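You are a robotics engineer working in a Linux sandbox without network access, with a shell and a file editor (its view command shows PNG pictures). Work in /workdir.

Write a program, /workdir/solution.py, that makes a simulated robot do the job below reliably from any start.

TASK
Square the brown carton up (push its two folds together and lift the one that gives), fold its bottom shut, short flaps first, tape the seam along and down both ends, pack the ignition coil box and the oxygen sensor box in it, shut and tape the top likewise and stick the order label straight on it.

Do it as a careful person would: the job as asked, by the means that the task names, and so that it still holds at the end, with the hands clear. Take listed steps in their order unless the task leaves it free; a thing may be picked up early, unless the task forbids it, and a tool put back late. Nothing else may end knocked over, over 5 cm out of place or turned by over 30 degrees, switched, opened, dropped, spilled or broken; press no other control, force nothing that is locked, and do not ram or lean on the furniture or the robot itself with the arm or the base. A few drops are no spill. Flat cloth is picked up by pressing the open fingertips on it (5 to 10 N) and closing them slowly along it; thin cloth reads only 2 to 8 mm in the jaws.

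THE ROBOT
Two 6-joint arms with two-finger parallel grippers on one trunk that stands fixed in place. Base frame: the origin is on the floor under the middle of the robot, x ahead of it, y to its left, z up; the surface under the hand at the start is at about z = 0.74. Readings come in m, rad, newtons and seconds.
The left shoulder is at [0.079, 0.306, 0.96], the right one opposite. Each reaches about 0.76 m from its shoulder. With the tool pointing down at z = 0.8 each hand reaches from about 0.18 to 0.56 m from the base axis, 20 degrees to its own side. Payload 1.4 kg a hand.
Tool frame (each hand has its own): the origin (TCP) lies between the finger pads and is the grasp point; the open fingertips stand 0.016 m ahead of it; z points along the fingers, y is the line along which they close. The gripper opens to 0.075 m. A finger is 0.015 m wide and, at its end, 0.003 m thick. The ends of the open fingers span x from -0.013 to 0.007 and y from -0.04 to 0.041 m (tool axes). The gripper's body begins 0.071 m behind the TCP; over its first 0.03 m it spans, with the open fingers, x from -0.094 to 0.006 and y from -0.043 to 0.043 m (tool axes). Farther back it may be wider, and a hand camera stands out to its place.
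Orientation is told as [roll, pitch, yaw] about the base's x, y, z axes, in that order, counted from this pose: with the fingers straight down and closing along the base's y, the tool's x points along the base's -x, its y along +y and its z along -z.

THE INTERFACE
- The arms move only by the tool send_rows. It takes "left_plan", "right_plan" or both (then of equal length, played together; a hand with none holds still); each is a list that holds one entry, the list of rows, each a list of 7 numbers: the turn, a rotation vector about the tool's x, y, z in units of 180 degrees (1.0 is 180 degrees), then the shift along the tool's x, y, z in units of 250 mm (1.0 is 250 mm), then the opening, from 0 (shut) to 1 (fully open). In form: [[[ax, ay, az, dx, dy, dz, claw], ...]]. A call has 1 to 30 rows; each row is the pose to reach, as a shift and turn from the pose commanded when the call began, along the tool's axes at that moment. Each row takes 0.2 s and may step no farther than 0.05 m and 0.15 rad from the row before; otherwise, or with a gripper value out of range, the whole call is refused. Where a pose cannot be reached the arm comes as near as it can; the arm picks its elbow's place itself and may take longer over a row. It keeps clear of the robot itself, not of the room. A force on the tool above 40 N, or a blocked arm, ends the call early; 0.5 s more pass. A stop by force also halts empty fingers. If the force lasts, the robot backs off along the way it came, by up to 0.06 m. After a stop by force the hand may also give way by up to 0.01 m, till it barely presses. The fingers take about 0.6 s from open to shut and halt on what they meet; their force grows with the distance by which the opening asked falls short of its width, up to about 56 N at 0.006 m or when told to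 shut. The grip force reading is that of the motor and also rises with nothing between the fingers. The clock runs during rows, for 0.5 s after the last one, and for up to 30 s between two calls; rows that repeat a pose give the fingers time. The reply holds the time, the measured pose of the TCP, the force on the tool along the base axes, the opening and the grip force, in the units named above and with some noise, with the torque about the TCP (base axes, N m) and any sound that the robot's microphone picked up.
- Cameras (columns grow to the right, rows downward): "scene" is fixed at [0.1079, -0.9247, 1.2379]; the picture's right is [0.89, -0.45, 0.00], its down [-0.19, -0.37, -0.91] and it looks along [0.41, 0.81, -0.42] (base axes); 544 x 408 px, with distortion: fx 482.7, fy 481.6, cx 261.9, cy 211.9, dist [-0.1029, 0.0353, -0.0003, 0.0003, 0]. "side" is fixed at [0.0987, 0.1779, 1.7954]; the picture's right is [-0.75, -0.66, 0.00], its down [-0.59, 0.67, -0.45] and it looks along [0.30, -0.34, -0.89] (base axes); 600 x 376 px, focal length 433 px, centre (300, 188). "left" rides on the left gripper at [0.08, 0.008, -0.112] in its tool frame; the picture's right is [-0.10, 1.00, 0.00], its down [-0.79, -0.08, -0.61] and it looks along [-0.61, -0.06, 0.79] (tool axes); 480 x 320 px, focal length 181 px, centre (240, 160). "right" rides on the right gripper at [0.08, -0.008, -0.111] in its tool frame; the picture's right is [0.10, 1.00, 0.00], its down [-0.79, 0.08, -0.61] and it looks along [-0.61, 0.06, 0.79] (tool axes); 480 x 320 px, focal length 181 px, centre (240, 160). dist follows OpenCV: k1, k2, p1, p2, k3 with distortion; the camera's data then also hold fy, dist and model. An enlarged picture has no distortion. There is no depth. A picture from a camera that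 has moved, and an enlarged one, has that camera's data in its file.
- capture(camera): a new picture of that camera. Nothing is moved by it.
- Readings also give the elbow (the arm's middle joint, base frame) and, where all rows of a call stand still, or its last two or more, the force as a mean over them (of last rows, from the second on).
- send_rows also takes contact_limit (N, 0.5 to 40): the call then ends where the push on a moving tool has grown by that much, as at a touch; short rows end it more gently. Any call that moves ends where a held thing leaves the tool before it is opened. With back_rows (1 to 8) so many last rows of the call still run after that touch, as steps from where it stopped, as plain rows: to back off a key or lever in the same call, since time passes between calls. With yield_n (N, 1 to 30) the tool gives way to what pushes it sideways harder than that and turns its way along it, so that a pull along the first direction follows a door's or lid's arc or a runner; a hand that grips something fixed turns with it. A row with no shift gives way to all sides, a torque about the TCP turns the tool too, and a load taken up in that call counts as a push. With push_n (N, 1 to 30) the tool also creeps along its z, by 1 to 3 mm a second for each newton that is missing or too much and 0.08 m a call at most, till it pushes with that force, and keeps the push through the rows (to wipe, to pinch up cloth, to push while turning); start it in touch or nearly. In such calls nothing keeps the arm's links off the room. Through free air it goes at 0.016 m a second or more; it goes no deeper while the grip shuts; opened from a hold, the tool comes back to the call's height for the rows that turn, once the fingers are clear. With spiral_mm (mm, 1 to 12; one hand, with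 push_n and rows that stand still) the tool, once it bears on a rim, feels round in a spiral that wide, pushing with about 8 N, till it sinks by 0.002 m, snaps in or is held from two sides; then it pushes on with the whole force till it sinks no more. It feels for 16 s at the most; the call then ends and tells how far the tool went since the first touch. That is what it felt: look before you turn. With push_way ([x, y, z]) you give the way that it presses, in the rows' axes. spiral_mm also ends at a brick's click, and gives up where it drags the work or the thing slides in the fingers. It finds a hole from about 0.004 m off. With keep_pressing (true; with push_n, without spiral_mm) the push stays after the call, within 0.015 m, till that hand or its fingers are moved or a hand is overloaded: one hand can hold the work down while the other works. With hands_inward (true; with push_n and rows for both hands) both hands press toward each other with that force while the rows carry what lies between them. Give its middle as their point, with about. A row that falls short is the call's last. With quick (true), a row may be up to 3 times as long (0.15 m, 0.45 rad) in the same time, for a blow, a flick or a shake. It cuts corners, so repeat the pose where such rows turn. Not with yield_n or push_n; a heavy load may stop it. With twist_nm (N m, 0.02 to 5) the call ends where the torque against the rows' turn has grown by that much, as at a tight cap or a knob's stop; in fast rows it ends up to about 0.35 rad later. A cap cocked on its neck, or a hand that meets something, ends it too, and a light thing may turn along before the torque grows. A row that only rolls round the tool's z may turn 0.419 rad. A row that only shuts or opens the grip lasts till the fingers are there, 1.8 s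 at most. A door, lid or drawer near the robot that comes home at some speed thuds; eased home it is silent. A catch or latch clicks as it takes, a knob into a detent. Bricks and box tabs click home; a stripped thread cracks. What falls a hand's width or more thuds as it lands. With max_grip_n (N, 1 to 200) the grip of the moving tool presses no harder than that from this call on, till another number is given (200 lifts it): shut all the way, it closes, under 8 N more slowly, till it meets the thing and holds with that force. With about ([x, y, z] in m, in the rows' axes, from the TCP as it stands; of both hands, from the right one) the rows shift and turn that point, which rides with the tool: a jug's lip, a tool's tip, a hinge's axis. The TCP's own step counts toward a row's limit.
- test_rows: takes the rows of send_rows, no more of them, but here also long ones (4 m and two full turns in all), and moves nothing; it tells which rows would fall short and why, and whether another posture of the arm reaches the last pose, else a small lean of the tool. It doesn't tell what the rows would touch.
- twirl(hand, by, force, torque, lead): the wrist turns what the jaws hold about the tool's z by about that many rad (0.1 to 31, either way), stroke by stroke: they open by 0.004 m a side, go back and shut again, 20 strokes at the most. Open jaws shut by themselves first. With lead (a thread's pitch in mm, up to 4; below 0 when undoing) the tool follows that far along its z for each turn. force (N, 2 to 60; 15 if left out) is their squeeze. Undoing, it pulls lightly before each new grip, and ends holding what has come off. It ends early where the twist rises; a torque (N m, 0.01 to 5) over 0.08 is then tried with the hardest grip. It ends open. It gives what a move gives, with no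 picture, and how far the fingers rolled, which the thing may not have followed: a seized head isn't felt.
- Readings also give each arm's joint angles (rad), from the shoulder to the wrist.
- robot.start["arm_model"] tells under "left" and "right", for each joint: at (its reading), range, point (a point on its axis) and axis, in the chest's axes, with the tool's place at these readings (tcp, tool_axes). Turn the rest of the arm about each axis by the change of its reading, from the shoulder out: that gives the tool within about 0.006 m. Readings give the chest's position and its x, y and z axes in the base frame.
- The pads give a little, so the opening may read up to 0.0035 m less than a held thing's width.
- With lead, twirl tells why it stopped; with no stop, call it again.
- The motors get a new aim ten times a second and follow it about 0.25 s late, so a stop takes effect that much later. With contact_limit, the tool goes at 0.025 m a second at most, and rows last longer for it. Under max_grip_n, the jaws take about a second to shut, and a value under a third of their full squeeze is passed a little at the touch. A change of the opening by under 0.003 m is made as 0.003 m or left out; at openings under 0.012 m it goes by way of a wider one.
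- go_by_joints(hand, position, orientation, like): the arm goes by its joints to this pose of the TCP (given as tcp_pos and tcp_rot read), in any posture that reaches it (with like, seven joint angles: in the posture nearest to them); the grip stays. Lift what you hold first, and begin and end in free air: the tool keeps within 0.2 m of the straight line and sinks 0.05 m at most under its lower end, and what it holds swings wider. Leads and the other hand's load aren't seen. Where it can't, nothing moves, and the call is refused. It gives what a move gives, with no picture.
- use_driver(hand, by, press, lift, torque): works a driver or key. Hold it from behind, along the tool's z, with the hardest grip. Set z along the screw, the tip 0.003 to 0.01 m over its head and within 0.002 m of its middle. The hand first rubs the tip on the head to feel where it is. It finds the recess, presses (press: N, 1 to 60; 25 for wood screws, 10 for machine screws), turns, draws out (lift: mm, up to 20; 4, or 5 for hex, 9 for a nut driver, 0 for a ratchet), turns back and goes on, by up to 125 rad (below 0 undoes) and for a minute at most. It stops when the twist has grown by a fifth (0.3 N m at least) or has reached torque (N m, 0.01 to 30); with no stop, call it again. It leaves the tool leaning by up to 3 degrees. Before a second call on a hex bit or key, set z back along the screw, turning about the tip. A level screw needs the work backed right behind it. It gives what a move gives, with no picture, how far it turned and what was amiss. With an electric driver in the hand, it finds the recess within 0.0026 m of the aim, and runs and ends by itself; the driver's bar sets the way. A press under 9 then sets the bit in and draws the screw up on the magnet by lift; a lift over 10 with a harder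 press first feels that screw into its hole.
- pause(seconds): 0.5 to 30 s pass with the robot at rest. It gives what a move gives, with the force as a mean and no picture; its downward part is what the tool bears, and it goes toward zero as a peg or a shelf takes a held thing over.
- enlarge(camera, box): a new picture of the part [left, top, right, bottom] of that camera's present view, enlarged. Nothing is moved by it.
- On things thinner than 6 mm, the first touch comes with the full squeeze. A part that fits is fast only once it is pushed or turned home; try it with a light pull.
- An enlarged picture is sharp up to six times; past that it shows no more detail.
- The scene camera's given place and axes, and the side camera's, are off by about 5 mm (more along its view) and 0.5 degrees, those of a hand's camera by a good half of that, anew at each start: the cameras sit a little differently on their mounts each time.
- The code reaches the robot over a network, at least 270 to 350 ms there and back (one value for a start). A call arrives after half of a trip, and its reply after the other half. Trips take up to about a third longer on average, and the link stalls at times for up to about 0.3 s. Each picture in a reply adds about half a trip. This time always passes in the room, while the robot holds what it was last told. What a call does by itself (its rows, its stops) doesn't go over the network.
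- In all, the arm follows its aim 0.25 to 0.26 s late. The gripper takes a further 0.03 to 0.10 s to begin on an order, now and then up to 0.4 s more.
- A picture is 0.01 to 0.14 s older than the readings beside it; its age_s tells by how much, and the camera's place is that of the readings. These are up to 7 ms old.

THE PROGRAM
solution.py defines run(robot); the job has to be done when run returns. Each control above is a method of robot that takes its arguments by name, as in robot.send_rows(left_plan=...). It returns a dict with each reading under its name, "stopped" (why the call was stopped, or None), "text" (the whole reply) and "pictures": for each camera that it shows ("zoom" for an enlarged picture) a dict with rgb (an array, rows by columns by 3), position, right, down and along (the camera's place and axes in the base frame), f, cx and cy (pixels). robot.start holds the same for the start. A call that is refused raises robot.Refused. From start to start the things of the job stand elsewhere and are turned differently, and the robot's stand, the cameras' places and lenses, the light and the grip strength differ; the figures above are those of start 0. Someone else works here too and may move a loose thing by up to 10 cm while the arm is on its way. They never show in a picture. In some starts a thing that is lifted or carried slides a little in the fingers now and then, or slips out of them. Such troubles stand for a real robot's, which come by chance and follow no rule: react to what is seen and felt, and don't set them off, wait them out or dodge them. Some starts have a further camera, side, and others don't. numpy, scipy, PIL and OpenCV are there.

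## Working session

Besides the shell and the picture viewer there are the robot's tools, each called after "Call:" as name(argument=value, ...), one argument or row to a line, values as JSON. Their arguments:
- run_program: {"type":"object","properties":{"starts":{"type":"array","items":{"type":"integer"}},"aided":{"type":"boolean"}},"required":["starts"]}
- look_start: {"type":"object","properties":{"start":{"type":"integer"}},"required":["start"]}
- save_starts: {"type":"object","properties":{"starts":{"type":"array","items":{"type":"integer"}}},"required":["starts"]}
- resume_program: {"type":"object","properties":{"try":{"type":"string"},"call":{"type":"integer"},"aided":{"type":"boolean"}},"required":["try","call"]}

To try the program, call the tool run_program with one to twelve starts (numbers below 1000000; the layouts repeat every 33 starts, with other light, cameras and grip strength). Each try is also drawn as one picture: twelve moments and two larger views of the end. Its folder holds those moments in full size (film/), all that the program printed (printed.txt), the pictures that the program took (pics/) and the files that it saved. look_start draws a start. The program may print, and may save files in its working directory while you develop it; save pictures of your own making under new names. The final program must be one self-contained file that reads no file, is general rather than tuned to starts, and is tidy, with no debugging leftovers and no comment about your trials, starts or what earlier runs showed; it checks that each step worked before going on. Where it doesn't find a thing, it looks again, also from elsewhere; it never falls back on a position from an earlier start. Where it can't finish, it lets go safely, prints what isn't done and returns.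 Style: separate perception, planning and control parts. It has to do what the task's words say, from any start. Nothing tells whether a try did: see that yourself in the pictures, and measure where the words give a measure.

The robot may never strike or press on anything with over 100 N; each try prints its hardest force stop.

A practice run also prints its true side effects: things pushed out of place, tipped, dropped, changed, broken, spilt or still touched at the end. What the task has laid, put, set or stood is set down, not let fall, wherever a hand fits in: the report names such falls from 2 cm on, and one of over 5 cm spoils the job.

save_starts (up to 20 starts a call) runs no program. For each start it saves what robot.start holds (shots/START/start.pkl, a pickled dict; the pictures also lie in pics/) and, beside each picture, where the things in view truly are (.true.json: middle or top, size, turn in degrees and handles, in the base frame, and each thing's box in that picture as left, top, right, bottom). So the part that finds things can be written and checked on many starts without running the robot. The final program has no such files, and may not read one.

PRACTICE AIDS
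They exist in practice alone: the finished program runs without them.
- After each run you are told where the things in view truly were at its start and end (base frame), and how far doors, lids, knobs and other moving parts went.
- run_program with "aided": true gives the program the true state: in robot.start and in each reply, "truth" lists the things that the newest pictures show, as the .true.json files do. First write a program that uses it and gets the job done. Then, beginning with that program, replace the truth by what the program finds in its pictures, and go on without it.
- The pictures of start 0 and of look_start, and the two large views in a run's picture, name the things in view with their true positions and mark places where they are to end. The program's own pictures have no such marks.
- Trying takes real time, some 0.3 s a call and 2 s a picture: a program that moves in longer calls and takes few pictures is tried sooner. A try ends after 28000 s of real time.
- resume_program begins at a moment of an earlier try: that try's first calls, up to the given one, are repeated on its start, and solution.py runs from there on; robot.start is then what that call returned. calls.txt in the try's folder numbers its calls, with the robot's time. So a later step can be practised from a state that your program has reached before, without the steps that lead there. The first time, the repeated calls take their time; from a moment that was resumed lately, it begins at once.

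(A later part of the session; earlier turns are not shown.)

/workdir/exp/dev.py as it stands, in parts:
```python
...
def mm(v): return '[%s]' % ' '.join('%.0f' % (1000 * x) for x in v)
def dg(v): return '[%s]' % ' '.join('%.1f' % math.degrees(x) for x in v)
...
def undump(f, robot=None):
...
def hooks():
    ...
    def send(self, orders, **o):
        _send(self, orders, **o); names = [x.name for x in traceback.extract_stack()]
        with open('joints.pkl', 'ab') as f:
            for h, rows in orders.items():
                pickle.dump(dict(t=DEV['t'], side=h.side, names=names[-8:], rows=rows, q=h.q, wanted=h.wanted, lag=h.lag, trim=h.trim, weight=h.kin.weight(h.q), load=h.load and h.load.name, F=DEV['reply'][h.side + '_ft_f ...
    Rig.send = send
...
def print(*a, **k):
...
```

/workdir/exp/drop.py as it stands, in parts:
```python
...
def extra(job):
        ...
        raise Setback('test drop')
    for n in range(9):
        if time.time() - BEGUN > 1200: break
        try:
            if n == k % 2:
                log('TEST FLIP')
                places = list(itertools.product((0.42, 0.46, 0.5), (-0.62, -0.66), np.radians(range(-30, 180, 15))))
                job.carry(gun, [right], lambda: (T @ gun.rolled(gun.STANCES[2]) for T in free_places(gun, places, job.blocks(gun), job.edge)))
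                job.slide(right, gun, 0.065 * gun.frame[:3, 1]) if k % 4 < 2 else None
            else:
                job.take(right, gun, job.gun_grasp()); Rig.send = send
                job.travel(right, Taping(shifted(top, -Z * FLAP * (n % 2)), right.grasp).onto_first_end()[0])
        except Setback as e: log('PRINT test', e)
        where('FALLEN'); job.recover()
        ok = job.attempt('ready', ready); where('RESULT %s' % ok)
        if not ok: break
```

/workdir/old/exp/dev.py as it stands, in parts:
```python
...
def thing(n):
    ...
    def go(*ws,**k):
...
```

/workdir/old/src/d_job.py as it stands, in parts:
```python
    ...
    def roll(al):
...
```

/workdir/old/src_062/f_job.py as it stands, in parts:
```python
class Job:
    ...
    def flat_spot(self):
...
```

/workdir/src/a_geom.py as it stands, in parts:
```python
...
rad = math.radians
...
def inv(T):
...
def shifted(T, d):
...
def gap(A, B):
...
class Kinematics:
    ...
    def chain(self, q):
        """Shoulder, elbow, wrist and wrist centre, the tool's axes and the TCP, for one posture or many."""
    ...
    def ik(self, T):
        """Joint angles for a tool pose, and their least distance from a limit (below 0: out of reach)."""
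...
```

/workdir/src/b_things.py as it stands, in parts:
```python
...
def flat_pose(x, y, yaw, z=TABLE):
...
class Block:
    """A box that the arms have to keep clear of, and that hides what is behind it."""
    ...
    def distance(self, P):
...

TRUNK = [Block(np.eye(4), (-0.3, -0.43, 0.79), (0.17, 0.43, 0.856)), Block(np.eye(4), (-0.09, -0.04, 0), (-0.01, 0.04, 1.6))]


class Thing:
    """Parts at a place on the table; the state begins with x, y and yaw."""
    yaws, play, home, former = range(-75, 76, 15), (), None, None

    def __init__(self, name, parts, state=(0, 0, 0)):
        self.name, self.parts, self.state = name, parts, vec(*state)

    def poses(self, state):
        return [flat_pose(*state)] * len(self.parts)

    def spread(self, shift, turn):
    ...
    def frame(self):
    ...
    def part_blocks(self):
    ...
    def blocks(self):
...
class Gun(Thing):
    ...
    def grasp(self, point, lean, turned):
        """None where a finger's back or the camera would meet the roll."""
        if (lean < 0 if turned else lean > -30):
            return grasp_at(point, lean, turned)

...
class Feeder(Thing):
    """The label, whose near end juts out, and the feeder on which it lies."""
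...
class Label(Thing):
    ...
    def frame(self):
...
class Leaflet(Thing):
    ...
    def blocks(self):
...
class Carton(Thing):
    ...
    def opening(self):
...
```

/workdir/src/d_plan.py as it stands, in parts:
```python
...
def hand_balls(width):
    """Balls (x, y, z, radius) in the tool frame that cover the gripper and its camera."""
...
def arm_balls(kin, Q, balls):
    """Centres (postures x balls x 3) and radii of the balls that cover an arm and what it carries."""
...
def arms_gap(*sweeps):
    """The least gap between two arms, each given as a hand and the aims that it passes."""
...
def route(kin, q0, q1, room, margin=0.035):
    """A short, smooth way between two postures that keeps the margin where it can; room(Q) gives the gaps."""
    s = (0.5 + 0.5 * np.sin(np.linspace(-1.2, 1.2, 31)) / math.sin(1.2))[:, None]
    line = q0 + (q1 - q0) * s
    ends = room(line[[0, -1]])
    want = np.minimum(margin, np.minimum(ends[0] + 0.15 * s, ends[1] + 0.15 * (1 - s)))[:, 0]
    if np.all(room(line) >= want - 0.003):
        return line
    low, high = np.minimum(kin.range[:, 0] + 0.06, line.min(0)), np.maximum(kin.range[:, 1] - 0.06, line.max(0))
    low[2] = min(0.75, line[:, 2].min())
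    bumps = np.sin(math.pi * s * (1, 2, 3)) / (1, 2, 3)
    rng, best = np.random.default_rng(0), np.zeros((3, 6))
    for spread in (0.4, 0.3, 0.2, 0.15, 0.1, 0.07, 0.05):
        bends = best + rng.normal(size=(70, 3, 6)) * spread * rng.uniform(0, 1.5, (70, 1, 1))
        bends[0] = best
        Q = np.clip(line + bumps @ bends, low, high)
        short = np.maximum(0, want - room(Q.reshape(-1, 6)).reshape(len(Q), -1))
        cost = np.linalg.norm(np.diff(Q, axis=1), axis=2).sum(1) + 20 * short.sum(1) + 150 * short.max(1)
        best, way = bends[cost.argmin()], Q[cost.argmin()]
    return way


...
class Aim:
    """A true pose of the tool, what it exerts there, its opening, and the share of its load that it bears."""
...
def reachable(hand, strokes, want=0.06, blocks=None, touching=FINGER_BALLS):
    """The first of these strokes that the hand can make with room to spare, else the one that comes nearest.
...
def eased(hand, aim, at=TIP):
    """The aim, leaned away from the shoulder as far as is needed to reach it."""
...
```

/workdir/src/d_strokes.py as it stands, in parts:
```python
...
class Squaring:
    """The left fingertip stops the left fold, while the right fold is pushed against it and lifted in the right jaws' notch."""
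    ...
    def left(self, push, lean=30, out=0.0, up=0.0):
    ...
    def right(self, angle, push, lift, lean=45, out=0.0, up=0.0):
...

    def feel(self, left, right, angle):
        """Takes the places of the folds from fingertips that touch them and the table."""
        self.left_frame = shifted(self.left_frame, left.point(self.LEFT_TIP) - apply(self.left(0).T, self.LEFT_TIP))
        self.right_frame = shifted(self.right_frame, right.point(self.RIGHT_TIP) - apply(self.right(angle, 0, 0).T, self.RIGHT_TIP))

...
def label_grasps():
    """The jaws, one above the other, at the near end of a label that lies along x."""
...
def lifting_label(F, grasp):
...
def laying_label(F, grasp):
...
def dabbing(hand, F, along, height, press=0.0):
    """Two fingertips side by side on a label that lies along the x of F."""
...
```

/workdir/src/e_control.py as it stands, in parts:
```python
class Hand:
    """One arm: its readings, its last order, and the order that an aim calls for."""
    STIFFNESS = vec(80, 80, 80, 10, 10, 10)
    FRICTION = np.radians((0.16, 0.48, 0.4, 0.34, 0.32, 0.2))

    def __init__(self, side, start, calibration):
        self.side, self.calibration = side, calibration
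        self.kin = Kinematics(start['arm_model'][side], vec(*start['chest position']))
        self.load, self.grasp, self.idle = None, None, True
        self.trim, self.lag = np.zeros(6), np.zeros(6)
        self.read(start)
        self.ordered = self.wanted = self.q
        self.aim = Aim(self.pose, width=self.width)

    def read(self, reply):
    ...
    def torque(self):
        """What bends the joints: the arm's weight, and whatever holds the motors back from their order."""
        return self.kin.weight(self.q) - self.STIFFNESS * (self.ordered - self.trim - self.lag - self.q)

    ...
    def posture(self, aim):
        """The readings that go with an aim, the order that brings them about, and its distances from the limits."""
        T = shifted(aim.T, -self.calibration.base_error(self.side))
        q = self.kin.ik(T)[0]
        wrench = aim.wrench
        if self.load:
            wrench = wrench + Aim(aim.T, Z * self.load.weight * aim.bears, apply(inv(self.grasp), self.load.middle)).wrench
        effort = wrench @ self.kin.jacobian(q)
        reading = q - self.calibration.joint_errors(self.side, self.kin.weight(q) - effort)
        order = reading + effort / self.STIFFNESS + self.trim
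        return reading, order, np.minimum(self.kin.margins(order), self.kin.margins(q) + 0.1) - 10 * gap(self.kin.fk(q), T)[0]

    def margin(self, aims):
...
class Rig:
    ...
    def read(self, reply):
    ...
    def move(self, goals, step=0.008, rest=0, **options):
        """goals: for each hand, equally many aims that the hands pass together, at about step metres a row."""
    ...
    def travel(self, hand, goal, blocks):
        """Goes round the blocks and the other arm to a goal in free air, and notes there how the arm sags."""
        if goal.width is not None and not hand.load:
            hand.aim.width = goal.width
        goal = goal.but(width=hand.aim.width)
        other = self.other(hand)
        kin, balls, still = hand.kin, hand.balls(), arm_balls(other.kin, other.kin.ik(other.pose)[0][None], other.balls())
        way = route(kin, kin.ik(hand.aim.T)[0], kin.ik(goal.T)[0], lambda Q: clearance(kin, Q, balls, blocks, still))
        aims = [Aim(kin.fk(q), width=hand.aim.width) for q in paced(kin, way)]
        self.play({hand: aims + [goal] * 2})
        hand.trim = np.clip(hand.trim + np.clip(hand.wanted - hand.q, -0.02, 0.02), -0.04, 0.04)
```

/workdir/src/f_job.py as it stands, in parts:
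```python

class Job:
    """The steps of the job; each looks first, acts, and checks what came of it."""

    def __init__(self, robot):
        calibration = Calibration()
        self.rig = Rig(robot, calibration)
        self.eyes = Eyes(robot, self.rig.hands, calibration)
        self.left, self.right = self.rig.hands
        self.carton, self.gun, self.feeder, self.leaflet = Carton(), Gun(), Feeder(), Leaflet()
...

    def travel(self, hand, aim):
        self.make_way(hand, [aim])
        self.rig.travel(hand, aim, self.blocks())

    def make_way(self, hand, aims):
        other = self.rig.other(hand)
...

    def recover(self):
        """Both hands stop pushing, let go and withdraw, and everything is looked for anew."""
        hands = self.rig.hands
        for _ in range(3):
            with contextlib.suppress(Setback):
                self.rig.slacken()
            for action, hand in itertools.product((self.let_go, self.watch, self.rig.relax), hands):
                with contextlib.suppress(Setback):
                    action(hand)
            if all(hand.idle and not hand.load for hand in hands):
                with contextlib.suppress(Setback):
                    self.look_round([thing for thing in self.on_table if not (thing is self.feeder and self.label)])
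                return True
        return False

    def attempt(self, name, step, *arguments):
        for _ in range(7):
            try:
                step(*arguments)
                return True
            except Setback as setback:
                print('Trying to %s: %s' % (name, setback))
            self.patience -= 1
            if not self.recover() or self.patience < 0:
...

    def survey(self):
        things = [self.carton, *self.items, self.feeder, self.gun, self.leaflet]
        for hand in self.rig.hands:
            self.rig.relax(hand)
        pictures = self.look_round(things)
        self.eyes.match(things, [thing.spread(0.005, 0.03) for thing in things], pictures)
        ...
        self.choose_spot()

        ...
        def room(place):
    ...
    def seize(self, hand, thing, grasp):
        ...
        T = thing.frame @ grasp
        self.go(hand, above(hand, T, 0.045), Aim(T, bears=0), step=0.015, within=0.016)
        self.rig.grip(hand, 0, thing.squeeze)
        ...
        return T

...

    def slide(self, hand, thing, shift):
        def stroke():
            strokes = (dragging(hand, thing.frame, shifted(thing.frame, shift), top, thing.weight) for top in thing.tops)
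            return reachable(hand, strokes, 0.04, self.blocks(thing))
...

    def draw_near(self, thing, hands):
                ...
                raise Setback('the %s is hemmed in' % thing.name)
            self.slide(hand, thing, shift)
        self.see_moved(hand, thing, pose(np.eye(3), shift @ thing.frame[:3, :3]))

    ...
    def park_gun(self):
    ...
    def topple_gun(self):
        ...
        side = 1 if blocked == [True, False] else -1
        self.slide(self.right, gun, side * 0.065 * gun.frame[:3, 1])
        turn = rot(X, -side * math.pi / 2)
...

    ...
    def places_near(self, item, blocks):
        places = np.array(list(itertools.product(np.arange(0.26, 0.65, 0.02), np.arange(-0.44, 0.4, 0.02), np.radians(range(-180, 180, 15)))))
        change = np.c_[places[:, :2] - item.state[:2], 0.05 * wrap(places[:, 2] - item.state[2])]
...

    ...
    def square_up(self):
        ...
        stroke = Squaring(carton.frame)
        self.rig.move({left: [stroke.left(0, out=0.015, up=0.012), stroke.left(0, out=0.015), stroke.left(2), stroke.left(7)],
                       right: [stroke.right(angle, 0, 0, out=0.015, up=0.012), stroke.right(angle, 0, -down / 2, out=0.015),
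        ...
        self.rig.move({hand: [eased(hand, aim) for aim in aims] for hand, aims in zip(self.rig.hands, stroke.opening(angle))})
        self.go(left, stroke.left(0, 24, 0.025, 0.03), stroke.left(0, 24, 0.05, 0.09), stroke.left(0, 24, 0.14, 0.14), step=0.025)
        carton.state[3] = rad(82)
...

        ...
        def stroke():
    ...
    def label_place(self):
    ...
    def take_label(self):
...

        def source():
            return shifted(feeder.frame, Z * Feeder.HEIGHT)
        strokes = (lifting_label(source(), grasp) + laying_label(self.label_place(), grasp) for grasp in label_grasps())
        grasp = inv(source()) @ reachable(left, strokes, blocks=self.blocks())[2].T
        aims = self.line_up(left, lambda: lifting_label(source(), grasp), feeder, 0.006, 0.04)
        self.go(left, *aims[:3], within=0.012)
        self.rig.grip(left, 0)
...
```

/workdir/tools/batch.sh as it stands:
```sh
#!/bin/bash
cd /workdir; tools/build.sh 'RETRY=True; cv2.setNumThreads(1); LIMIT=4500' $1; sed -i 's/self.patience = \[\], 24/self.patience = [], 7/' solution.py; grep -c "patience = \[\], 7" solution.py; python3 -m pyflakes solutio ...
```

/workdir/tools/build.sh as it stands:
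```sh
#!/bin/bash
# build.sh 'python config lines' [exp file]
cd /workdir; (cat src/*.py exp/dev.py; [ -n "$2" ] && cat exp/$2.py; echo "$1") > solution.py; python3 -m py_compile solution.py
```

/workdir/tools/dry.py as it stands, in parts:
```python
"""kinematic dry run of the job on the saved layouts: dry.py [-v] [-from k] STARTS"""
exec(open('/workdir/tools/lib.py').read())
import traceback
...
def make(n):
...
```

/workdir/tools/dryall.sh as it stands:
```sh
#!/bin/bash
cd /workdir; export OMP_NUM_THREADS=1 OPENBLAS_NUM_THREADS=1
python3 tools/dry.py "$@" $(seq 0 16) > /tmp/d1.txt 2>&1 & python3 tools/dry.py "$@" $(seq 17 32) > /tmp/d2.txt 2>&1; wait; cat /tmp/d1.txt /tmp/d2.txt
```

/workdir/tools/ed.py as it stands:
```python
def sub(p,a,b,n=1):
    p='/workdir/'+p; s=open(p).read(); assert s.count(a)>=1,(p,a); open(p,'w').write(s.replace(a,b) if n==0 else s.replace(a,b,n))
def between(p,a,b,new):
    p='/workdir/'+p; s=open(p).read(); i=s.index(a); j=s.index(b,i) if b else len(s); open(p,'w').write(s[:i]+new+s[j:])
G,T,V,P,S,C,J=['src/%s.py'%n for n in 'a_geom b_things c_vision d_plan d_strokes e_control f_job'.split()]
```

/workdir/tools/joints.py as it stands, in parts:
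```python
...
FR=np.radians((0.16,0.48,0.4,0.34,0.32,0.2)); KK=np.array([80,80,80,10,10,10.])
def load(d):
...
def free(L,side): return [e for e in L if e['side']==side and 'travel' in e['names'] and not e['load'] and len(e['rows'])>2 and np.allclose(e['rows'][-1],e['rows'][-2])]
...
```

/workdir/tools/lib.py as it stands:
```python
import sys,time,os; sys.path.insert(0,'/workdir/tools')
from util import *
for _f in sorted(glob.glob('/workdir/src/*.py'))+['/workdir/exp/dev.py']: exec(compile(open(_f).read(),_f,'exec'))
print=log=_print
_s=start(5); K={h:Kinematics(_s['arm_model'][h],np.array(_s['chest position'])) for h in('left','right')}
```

View /tmp/a.png

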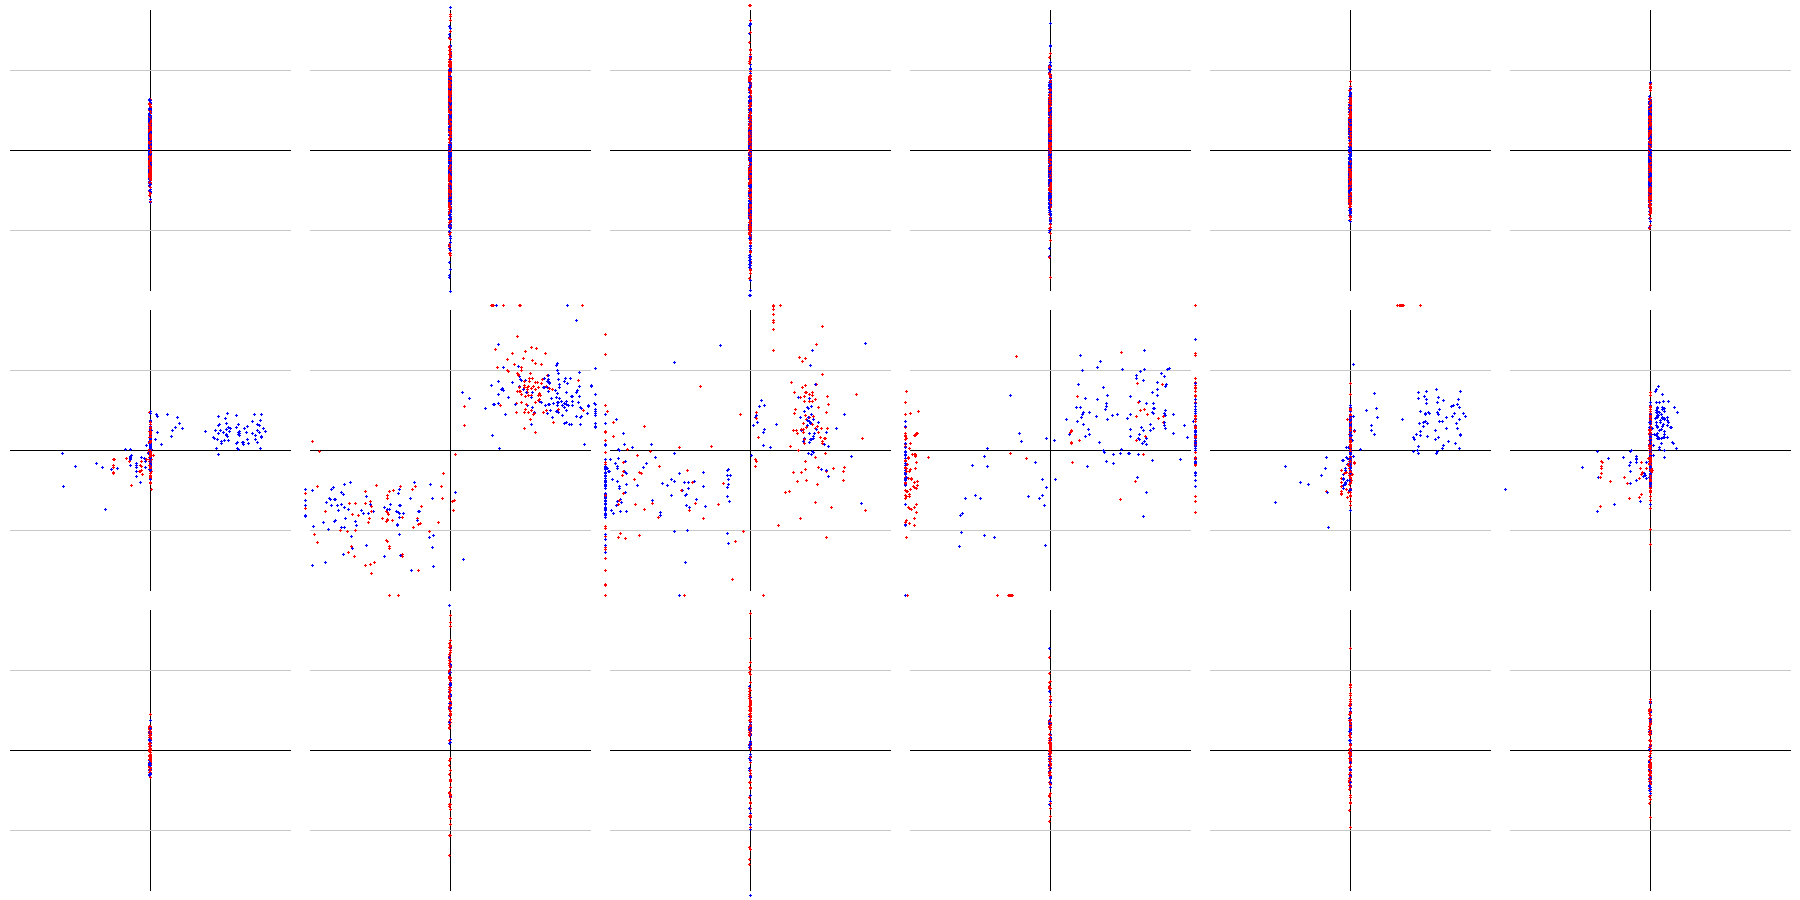

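```bash
cd /workdir && export OMP_NUM_THREADS=1; cat > /tmp/a.py <<'EOF'
import sys; sys.path.insert(0,'/workdir/tools')
from joints import *
E=[];S=[];G={}
for d in sorted(glob.glob('/workdir/runs/071_*')):
    L=load(d)
    for side in ('left','right'):
        G[d,side]=free(L,side); E+=G[d,side]
        M=[e for e in L if e['side']==side]
        for a,e in zip(M,M[1:]):
            if 'travel' in a['names'] and 'travel' not in e['names'] and any(n in e['names'] for n in('seize','take_flap','take_label','lay_label','stand_up')) and not e['load'] and np.linalg.norm(e['F'][:3])<6: S.append((a,e))
print(len(S))
for j in range(6):
    off=np.degrees([e['rows'][-1,j]-e['q'][j] for a,e in S]); A=np.array([(1,e['lag'][j]/FR[j],np.degrees(e['trim'][j])) for a,e in S])
    c=np.linalg.lstsq(A,off,rcond=None)[0]; c2=np.linalg.lstsq(A[:,:2],off,rcond=None)[0]
    print(j,c,'res %.2f'%(off-A@c).std(),'notrim',c2,'%.2f'%(off-A[:,:2]@c2).std(),'now %.2f'%np.degrees(np.sqrt(np.mean([(e['wanted'][j]-e['q'][j])**2 for a,e in S]))))
ns=np.r_[np.arange(.5,400,.25)]
for j in range(6):
    sc=np.zeros(len(ns)); tot=0
    for D in G.values():
        q=np.array([e['q'][j] for e in D]); off=np.degrees([e['rows'][-1,j]-e['q'][j] for e in D]); l=np.array([e['lag'][j]/FR[j] for e in D])
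        r=off-l*(off@l)/(l@l); tot+=r@r
        for i,n in enumerate(ns):
            A=np.c_[l,np.sin(n*q),np.cos(n*q)]; x=off-A@np.linalg.lstsq(A,off,rcond=None)[0]; sc[i]+=x@x
    k=np.argsort(sc)[:4]; print(j,ns[k],sc[k]/tot)
EOF
python3 /tmp/a.py
```

```text
224
0 [0.02 0.14 0.28] res 0.13 notrim [0.03 0.14] 0.14 now 0.18
1 [0.33 0.33 0.17] res 0.28 notrim [0.34 0.34] 0.29 now 0.39
2 [-0.14  0.37  0.07] res 0.38 notrim [-0.14  0.37] 0.39 now 0.56
3 [0.07 0.35 0.09] res 0.39 notrim [0.08 0.35] 0.39 now 0.52
4 [-0.01  0.29  0.21] res 0.20 notrim [-0.01  0.28] 0.21 now 0.26
5 [0.05 0.24 0.21] res 0.21 notrim [0.04 0.25] 0.21 now 0.27
0 [207.75 207.5  208.   207.25] [0.88 0.88 0.88 0.88]
1 [78.5  78.75 78.25 79.  ] [0.86 0.86 0.86 0.86]
2 [40.5  40.75 40.25 41.  ] [0.87 0.87 0.87 0.87]
3 [73.75 73.5  90.25 74.  ] [0.85 0.85 0.86 0.86]
4 [137.   136.75 137.25 136.5 ] [0.87 0.87 0.87 0.87]
5 [131.25 131.   122.5  131.5 ] [0.84 0.84 0.84 0.84]
```

```bash
cd /workdir && export OMP_NUM_THREADS=1; cat > /tmp/a.py <<'EOF'
import sys; sys.path.insert(0,'/workdir/tools')
from joints import *
LD=[];FF=[]
for d in sorted(glob.glob('/workdir/runs/071_*')):
    L=load(d)
    LD+=[e for e in L if 'travel' in e['names'] and e['load'] and len(e['rows'])>3 and np.allclose(e['rows'][-1],e['rows'][-2])]
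    for side in('left','right'):
        M=[e for e in L if e['side']==side]
        FF+=[np.linalg.norm(np.subtract(e['F'],a['F'])[:3]) for a,e in zip(M,M[1:]) if 'travel' in a['names'] and 'seize' in e['names'] and 'travel' not in e['names']]
for n in set(e['load'] for e in LD):
    D=[e for e in LD if e['load']==n]; out=[]
    for j in range(6):
        off=np.degrees([e['wanted'][j]+e['lag'][j]+e['trim'][j]-e['q'][j] for e in D]); A=np.array([(1,e['lag'][j]/FR[j]) for e in D]); c=np.linalg.lstsq(A,off,rcond=None)[0]; out.append((*c,(off-A@c).std()))
    print(n,len(D),*np.array(out).T)
print(np.sort(FF)[-15:])
EOF
python3 /tmp/a.py; cat > /tmp/b.py <<'EOF'
exec(open('/workdir/tools/lib.py').read())
for d in sorted(glob.glob('/workdir/runs/07[01]_*/s20.pkl')):
    job,dev=undump(d); left,right=job.rig.hands; src=shifted(job.feeder.frame,Z*Feeder.HEIGHT); place=job.label_place()
    G=list(label_grasps()); P=list(itertools.product((5, 10, 15, 20, 25), (0, 15, -15, 30, -30, 45, -45, 60, -60), (1, -1)))
    strokes=[lifting_label(src,g)+laying_label(place,g) for g in G]
    s=reachable(left,strokes,blocks=job.blocks()); i=[x is s for x in strokes].index(True)
    dab=[dabbing(right,place,.035,.002,10)]
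    ok=[k for k,x in enumerate(strokes[:54]) if left.margin(x)>.06]
    print(d[14:26],P[i],'m%.2f'%left.margin(s),['%.3f'%arms_gap((left,[a]),(right,dab)) for a in s[-4:]],[(P[k],round(float(arms_gap((left,strokes[k][-4:]),(right,dab))),3)) for k in ok[:4]])
EOF
python3 /tmp/b.py
```

```text
ignition coil box 28 [ 0.02 -0.14  0.07 -0.12  0.1   0.03] [0.13 0.69 0.17 0.12 0.27 0.31] [0.16 0.28 0.4  0.3  0.19 0.13]
tape gun 72 [ 0.04  0.08  0.05  0.15  0.12 -0.  ] [0.14 0.85 0.39 0.05 0.36 0.29] [0.12 0.32 0.56 0.42 0.28 0.19]
oxygen sensor box 31 [ 0.02  0.17 -1.23  0.06  0.07 -0.01] [0.14 0.57 1.45 0.12 0.31 0.32] [0.12 0.41 0.38 0.35 0.12 0.18]
[ 4.66  4.84  5.05  5.19  5.25  5.42  5.46  5.74  5.75  6.33  6.43  7.29  9.18  9.64 10.11]
070_start100 (15, 0, 1) m0.37 ['0.043', '0.040', '0.052', '0.052'] [((5, 15, 1), 0.049), ((5, 30, 1), 0.048), ((5, 30, -1), 0.049), ((5, -45, -1), 0.047)]
070_start101 (15, 0, 1) m0.41 ['0.043', '0.040', '0.052', '0.052'] [((5, 15, 1), 0.049), ((5, 30, 1), 0.048), ((5, 30, -1), 0.049), ((5, -45, -1), 0.047)]
070_start104 (15, 0, -1) m0.24 ['0.043', '0.040', '0.052', '0.052'] [((5, 15, 1), 0.049), ((5, 30, 1), 0.048), ((5, -60, -1), 0.044), ((10, 0, 1), 0.044)]
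070_start105 (15, 0, 1) m0.12 ['0.043', '0.040', '0.052', '0.052'] [((5, 30, 1), 0.048), ((5, 45, 1), 0.044), ((5, -45, -1), 0.047), ((5, -60, 1), 0.048)]
070_start106 (20, 0, 1) m0.27 ['0.036', '0.033', '0.047', '0.050'] [((5, 30, 1), 0.048), ((5, 45, 1), 0.043), ((5, -60, -1), 0.044), ((10, 15, 1), 0.044)]
070_start109 (20, 0, 1) m0.24 ['0.036', '0.033', '0.047', '0.050'] [((10, 15, 1), 0.044), ((10, 30, 1), 0.043), ((10, -60, -1), 0.04), ((15, 15, 1), 0.039)]
070_start113 (15, 0, 1) m0.20 ['0.043', '0.040', '0.052', '0.052'] [((5, 30, 1), 0.048), ((5, -45, -1), 0.047), ((5, -60, 1), 0.048), ((5, -60, -1), 0.044)]
070_start120 (15, 0, 1) m0.20 ['0.043', '0.040', '0.052', '0.052'] [((5, -30, -1), 0.048), ((10, 0, -1), 0.044), ((10, -15, 1), 0.044), ((10, -15, -1), 0.044)]
070_start125 (15, 0, 1) m0.47 ['0.043', '0.040', '0.052', '0.052'] [((5, 0, 1), 0.049), ((5, 15, 1), 0.049), ((5, 30, 1), 0.048), ((5, 30, -1), 0.049)]
071_start132 (25, -60, -1) m0.46 ['0.027', '0.024', '0.040', '0.045'] [((5, -45, -1), 0.047), ((5, -60, 1), 0.048), ((5, -60, -1), 0.044), ((10, 0, 1), 0.044)]
071_start135 (20, 15, 1) m0.40 ['0.036', '0.033', '0.047', '0.050'] [((5, -60, -1), 0.044), ((10, 30, 1), 0.043), ((10, 45, 1), 0.037), ((10, -45, -1), 0.043)]
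071_start141 (25, -60, -1) m0.48 ['0.027', '0.024', '0.040', '0.045'] [((5, -60, 1), 0.048), ((5, -60, -1), 0.044), ((10, -15, 1), 0.044), ((10, -15, -1), 0.044)]
071_start148 (15, 0, -1) m0.14 ['0.043', '0.040', '0.052', '0.052'] [((5, 15, 1), 0.049), ((5, -60, -1), 0.044), ((10, 0, 1), 0.044), ((10, 15, 1), 0.044)]
071_start150 (20, 0, 1) m0.33 ['0.036', '0.033', '0.047', '0.050'] [((5, 30, 1), 0.048), ((10, 15, 1), 0.044), ((10, 30, 1), 0.043), ((10, -60, -1), 0.04)]
071_start156 (15, -15, 1) m0.12 ['0.043', '0.040', '0.052', '0.052'] [((5, 15, 1), 0.049), ((5, 30, 1), 0.048), ((5, 30, -1), 0.049), ((5, -60, -1), 0.044)]
071_start157 (15, 0, 1) m0.09 ['0.043', '0.040', '0.052', '0.052'] [((5, -30, -1), 0.048), ((5, 45, 1), 0.046), ((5, -45, -1), 0.047), ((10, -15, -1), 0.044)]
071_start159 (20, 45, 1) m0.32 ['0.034', '0.032', '0.031', '0.016'] [((10, 30, 1), 0.043), ((10, 45, 1), 0.041), ((10, -45, -1), 0.043), ((10, -60, -1), 0.04)]
071_start163 (25, -30, 1) m0.38 ['0.029', '0.026', '0.043', '0.048'] [((5, 0, 1), 0.049), ((5, 15, 1), 0.049), ((10, 0, 1), 0.044), ((10, 15, 1), 0.044)]
071_start164 (15, 0, -1) m0.20 ['0.043', '0.040', '0.052', '0.052'] [((10, -30, -1), 0.043), ((10, -45, -1), 0.043), ((15, 0, -1), 0.04), ((15, -15, -1), 0.039)]
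```

```bash
cd /workdir && cp -r src old/src_071 && cat > /tmp/e3.py <<'EOF'
exec(open('/workdir/tools/ed.py').read())
sub(C,'(0.16, 0.48, 0.4, 0.34, 0.32, 0.2)','(0.18, 0.6, 0.38, 0.3, 0.32, 0.26)')
sub(C,'self.trim, self.lag = np.zeros(6), np.zeros(6)','self.lag = np.zeros(6)')
sub(C,'self.ordered - self.trim - self.lag','self.ordered - self.lag')
sub(C,' / self.STIFFNESS + self.trim',' / self.STIFFNESS')
sub(C,'        hand.trim = np.clip(hand.trim + np.clip(hand.wanted - hand.q, -0.02, 0.02), -0.04, 0.04)\n','')
sub(C,'to a goal in free air, and notes there how the arm sags.','to a goal in free air.')
sub('exp/dev.py','trim=h.trim','trim=0 * h.lag')
sub(P,'''        short = np.maximum(0, want - room(Q.reshape(-1, 6)).reshape(len(Q), -1))
        cost = np.linalg.norm(np.diff(Q, axis=1), axis=2).sum(1) + 20''','''        short = np.maximum(0, want - room(Q.reshape(-1, 6)).reshape(len(Q), -1))
        tool = kin.chain(Q.reshape(-1, 6))[2].reshape(len(Q), -1, 3)
        cost = sum(np.linalg.norm(np.diff(path, axis=1), axis=2).sum(1) for path in (Q, 3 * tool)) + 20''')
sub(T,'''

class Thing:''','''
BEYOND = Block(np.eye(4), (0.25, 0.47, 0), (1, 1, 1))


class Thing:''')
sub(T,'''0.04, 1.6))]

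BEYOND''','''0.04, 1.6))]
BEYOND''')
sub(J,'''        self.rig.travel(hand, aim, self.blocks())

    def make_way''','''        self.rig.travel(hand, aim, self.blocks() + [BEYOND])

    def make_way''')
sub(J,'np.arange(-0.44, 0.4, 0.02)','np.arange(-0.44, 0.37, 0.02)')
between(J,"        self.rig.move({left: [stroke.left(0, out=0.015, up=0.012)","        self.go(left, stroke.left(0, 24, 0.025","""        self.go_both(stroke.meeting(angle, down), max_grip_n=15)
        stroke.feel(left, right, angle)
        self.go_both(stroke.opening(angle))
""")
sub(J,'''    def travel(self, hand, aim):''','''    def go_both(self, strokes, **options):
        self.rig.move({hand: [eased(hand, aim) for aim in aims] for hand, aims in zip(self.rig.hands, strokes)}, **options)

    def travel(self, hand, aim):''')
sub(S,'''    def feel(self, left, right, angle):''','''    def meeting(self, angle, down):
        return ([self.left(0, out=0.015, up=0.012), self.left(0, out=0.015), self.left(2), self.left(7)],
                [self.right(angle, 0, 0, out=0.015, up=0.012), self.right(angle, 0, -down / 2, out=0.015),
                 self.right(angle, 2, -down / 2), self.right(angle, 7, -down)])

    def feel(self, left, right, angle):''')
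sub(J,'''        strokes = (lifting_label(source(), grasp) + laying_label(self.label_place(), grasp) for grasp in label_grasps())
        grasp = inv(source()) @ reachable(left, strokes, blocks=self.blocks())[2].T
''','''        strokes = (lifting_label(source(), grasp) + laying_label(self.label_place(), grasp) for grasp in label_grasps())
        dab = self.right, [dabbing(self.right, self.label_place(), 0.035, 0)]
        grasp = inv(source()) @ reachable(left, (s for s in strokes if arms_gap((left, s[-1:]), dab) > 0.04), blocks=self.blocks())[2].T
''')
between(J,'    def recover(self):','    def survey(','''    def recover(self):
        """Both hands stop pushing, let go and withdraw, and everything is looked for anew."""
        hands = self.rig.hands
        succeeds('stop pushing', self.rig.slacken)
        for action in (self.let_go, self.watch, self.rig.relax):
            waiting = hands
            for _ in range(3):
                waiting = [hand for hand in waiting if not succeeds('withdraw', action, hand)]
        if any(hand.load or not hand.idle for hand in hands):
            return False
        succeeds('look round', self.look_round, [thing for thing in self.on_table if not (thing is self.feeder and self.label)])
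        return True

    def attempt(self, name, step, *arguments):
        for _ in range(7):
            if succeeds(name, step, *arguments):
                return True
            self.patience -= 1
            if not self.recover() or self.patience < 0:
                break
        return False

''')
sub(J,'''class Job:''','''def succeeds(name, action, *arguments):
    try:
        action(*arguments)
    except Setback as setback:
        print('Trying to %s: %s' % (name, setback))
        return False
    return True


class Job:''')
sub(T,'if (lean < 0 if turned else lean > -30):','if (lean < -10 * self.quarter_turns if turned else lean > -30):')
sub(T,"would meet the roll.","would meet the roll or the plate.")
sub(J,'''    def slide(self, hand, thing, shift):''','''    def slide(self, hand, thing, shift, spots):''')
sub(J,'''top, thing.weight) for top in thing.tops)''','''spot, thing.weight) for spot in spots)''')
sub(J,'''self.slide(hand, thing, shift)''','''self.slide(hand, thing, shift, thing.tops)''')
sub(J,'''self.slide(self.right, gun, side * 0.065 * gun.frame[:3, 1])''','''self.slide(self.right, gun, side * 0.055 * gun.frame[:3, 1], gun.tops + side * 0.014 * Y)''')
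sub(J,'''Aim(T, bears=0), step=0.015, within=0.016)''','''Aim(T, bears=0), step=0.015, within=0.016, contact_limit=18)''')
sub('exp/drop.py',"job.slide(right, gun, 0.065 * gun.frame[:3, 1])","job.slide(right, gun, 0.055 * gun.frame[:3, 1], gun.tops + 0.014 * Y)")
EOF
python3 /tmp/e3.py; grep -n "trim" src/*.py; export OMP_NUM_THREADS=1; timeout 570 tools/dryall.sh
```

```text
0 0.415  266 calls 53 looks 971 s cpu 25 | 
1 0.415  DRAG-oxyg 275 calls 55 looks 994 s cpu 33 | 14 pack  (8s)
2 0.421  STRO-tape 269 calls 55 looks 990 s cpu 29 | 
3 0.415  260 calls 51 looks 957 s cpu 30 | 
4 0.415  261 calls 51 looks 961 s cpu 32 | 14 pack obstl=0.008 (5s)
5 0.415  273 calls 55 looks 984 s cpu 34 | 
6 0.415  259 calls 51 looks 960 s cpu 31 | 
7 0.415  267 calls 53 looks 987 s cpu 28 | 
8 0.415  276 calls 55 looks 1000 s cpu 34 | 
9 0.415  274 calls 55 looks 987 s cpu 33 | 
10 0.415  268 calls 53 looks 984 s cpu 33 | 
11 0.415  258 calls 51 looks 946 s cpu 31 | 4 square_up obstr=-0.009 (0s)
12 0.415  267 calls 53 looks 971 s cpu 32 | 
13 0.415  265 calls 53 looks 972 s cpu 31 | 2 make_room obstl=0.006 (1s)
14 0.415  259 calls 51 looks 956 s cpu 31 | 
15 0.415  265 calls 53 looks 966 s cpu 32 | 
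16 0.415  265 calls 53 looks 963 s cpu 30 | 
17 0.428  263 calls 53 looks 972 s cpu 29 | 
18 0.415  269 calls 53 looks 981 s cpu 29 | 
19 0.415  259 calls 51 looks 959 s cpu 29 | 
20 0.415  267 calls 53 looks 969 s cpu 30 | 
21 0.415  274 calls 55 looks 990 s cpu 34 | 4 square_up obstr=-0.009 (0s)
22 0.415  258 calls 51 looks 945 s cpu 31 | 
23 0.44  262 calls 53 looks 966 s cpu 28 | 
24 0.415  HOOK-oxyg DRAG-oxyg 288 calls 59 looks 1033 s cpu 33 | 2 make_room obstr=0.007 obstl=-0.002 (3s)
25 0.415  266 calls 53 looks 975 s cpu 34 | 13 pack obstr=0.006 (5s)
26 0.415  STRO-oxyg 268 calls 55 looks 979 s cpu 33 | 13 pack  (8s)
27 0.415  276 calls 55 looks 992 s cpu 33 | 
28 0.445  255 calls 51 looks 954 s cpu 30 | 
29 0.415  273 calls 55 looks 994 s cpu 34 | 
30 0.415  DRAG-igni 264 calls 53 looks 958 s cpu 31 | 
31 0.415  276 calls 55 looks 1009 s cpu 34 | 
32 0.415  258 calls 51 looks 951 s cpu 31 | 
```

```bash
cd /workdir && export OMP_NUM_THREADS=1; python3 tools/dry.py -v -to 4 11 21 24 13
```

```text
       line 49 self.rig.move({hand: [eased(hand, aim) for aim in aims] for hand, aims obstr=-0.009
       line 49 self.rig.move({hand: [eased(hand, aim) for aim in aims] for hand, aims obstr=0.006
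11 0.415  24 calls 5 looks 78 s cpu 2 | 4 square_up obstr=-0.009 (0s)
       line 49 self.rig.move({hand: [eased(hand, aim) for aim in aims] for hand, aims obstr=-0.009
       line 49 self.rig.move({hand: [eased(hand, aim) for aim in aims] for hand, aims obstr=0.006
21 0.415  41 calls 9 looks 121 s cpu 4 | 4 square_up obstr=-0.009 (0s)
       line 225 self.go(hand, *aims, step=0.01) obstl=-0.002
       line 176 self.go(hand, above(hand, T, 0.045), Aim(T, bears=0), step=0.015, with obstr=0.007
       line 177 self.rig.grip(hand, 0, thing.squeeze) obstr=0.007
24 0.415  HOOK-oxyg DRAG-oxyg 54 calls 13 looks 162 s cpu 5 | 2 make_room obstr=0.007 obstl=-0.002 (3s)
       line 176 self.go(hand, above(hand, T, 0.045), Aim(T, bears=0), step=0.015, with obstl=0.006
       line 177 self.rig.grip(hand, 0, thing.squeeze) obstl=0.006
13 0.415  32 calls 7 looks 104 s cpu 4 | 2 make_room obstl=0.006 (1s)
```

```bash
cd /workdir && export OMP_NUM_THREADS=1; cat > /tmp/a.py <<'EOF'
import sys; sys.argv=sys.argv[:1]; __name__='x'
exec(open('/workdir/tools/dry.py').read())
for n in (11,21):
    m,job=make(n); job.park_gun(); r=job.right
    s=Squaring(job.flat_spot); print(n,mm(job.flat_spot[:3,3]),mm(job.gun.state[:2]),dg(job.gun.state[2:]))
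    for a in s.meeting(2,3)[1]:
        e=eased(r,a); out=[]
        for x in (a,e):
            P,rr=arm_balls(r.kin,r.kin.ik(x.T)[0][None],hand_balls(.008)); d=job.gun.blocks()[0].distance(P[0])-rr; d2=np.min([b.distance(P[0])-rr for b in job.gun.part_blocks()],0); out+=[d.argmin(),round(d.min(),3),round(d2.min(),3),r.posture(x)[2]]
        print(dg([gap(a.T,e.T)[1]]),*out)
for x in (.40,.415,.43,.445):
    print(x,[dg([gap(a.T,eased(r,a).T)[1] for a in Squaring(flat_pose(x,y,rad(2))).meeting(2,3)[1][1::2]]) for y in (-.2,-.22,-.23,-.24,-.25)])
EOF
python3 /tmp/a.py
```

```text
11 [415 -200 740] [391 -612] [25.0 0.0 0.0]
[0.0] 28 -0.004 0.018 [2.058 0.927 0.471 0.24  0.85  1.358] 28 -0.004 0.018 [2.058 0.927 0.471 0.24  0.85  1.358]
[0.0] 28 -0.009 0.016 [2.057 0.893 0.47  0.286 0.865 1.352] 28 -0.009 0.016 [2.057 0.893 0.47  0.286 0.865 1.352]
[0.0] 28 0.006 0.028 [2.096 0.927 0.564 0.328 0.83  1.393] 28 0.006 0.028 [2.096 0.927 0.564 0.328 0.83  1.393]
[0.0] 28 0.006 0.028 [2.12  0.913 0.579 0.302 0.784 1.404] 28 0.006 0.028 [2.12  0.913 0.579 0.302 0.784 1.404]
21 [415 -200 740] [391 -612] [25.0 0.0 0.0]
[0.0] 28 -0.004 0.018 [2.057 0.926 0.469 0.238 0.851 1.356] 28 -0.004 0.018 [2.057 0.926 0.469 0.238 0.851 1.356]
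[0.0] 28 -0.009 0.016 [2.056 0.892 0.468 0.284 0.866 1.351] 28 -0.009 0.016 [2.056 0.892 0.468 0.284 0.866 1.351]
[0.0] 28 0.006 0.028 [2.095 0.926 0.561 0.327 0.83  1.392] 28 0.006 0.028 [2.095 0.926 0.561 0.327 0.83  1.392]
[0.0] 28 0.006 0.028 [2.119 0.911 0.576 0.3   0.784 1.403] 28 0.006 0.028 [2.119 0.911 0.576 0.3   0.784 1.403]
0.4 ['[0.0 0.0]', '[0.0 0.0]', '[0.0 0.0]', '[0.0 0.0]', '[2.0 0.0]']
0.415 ['[0.0 0.0]', '[0.0 0.0]', '[0.0 0.0]', '[2.0 2.0]', '[4.0 4.0]']
0.43 ['[0.0 0.0]', '[2.0 0.0]', '[2.0 2.0]', '[4.0 4.0]', '[6.0 6.0]']
0.445 ['[0.0 0.0]', '[4.0 2.0]', '[6.0 4.0]', '[6.0 6.0]', '[8.0 8.0]']
```

```bash
cd /workdir && tools/batch.sh drop
```

```text
1
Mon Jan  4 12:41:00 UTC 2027
```

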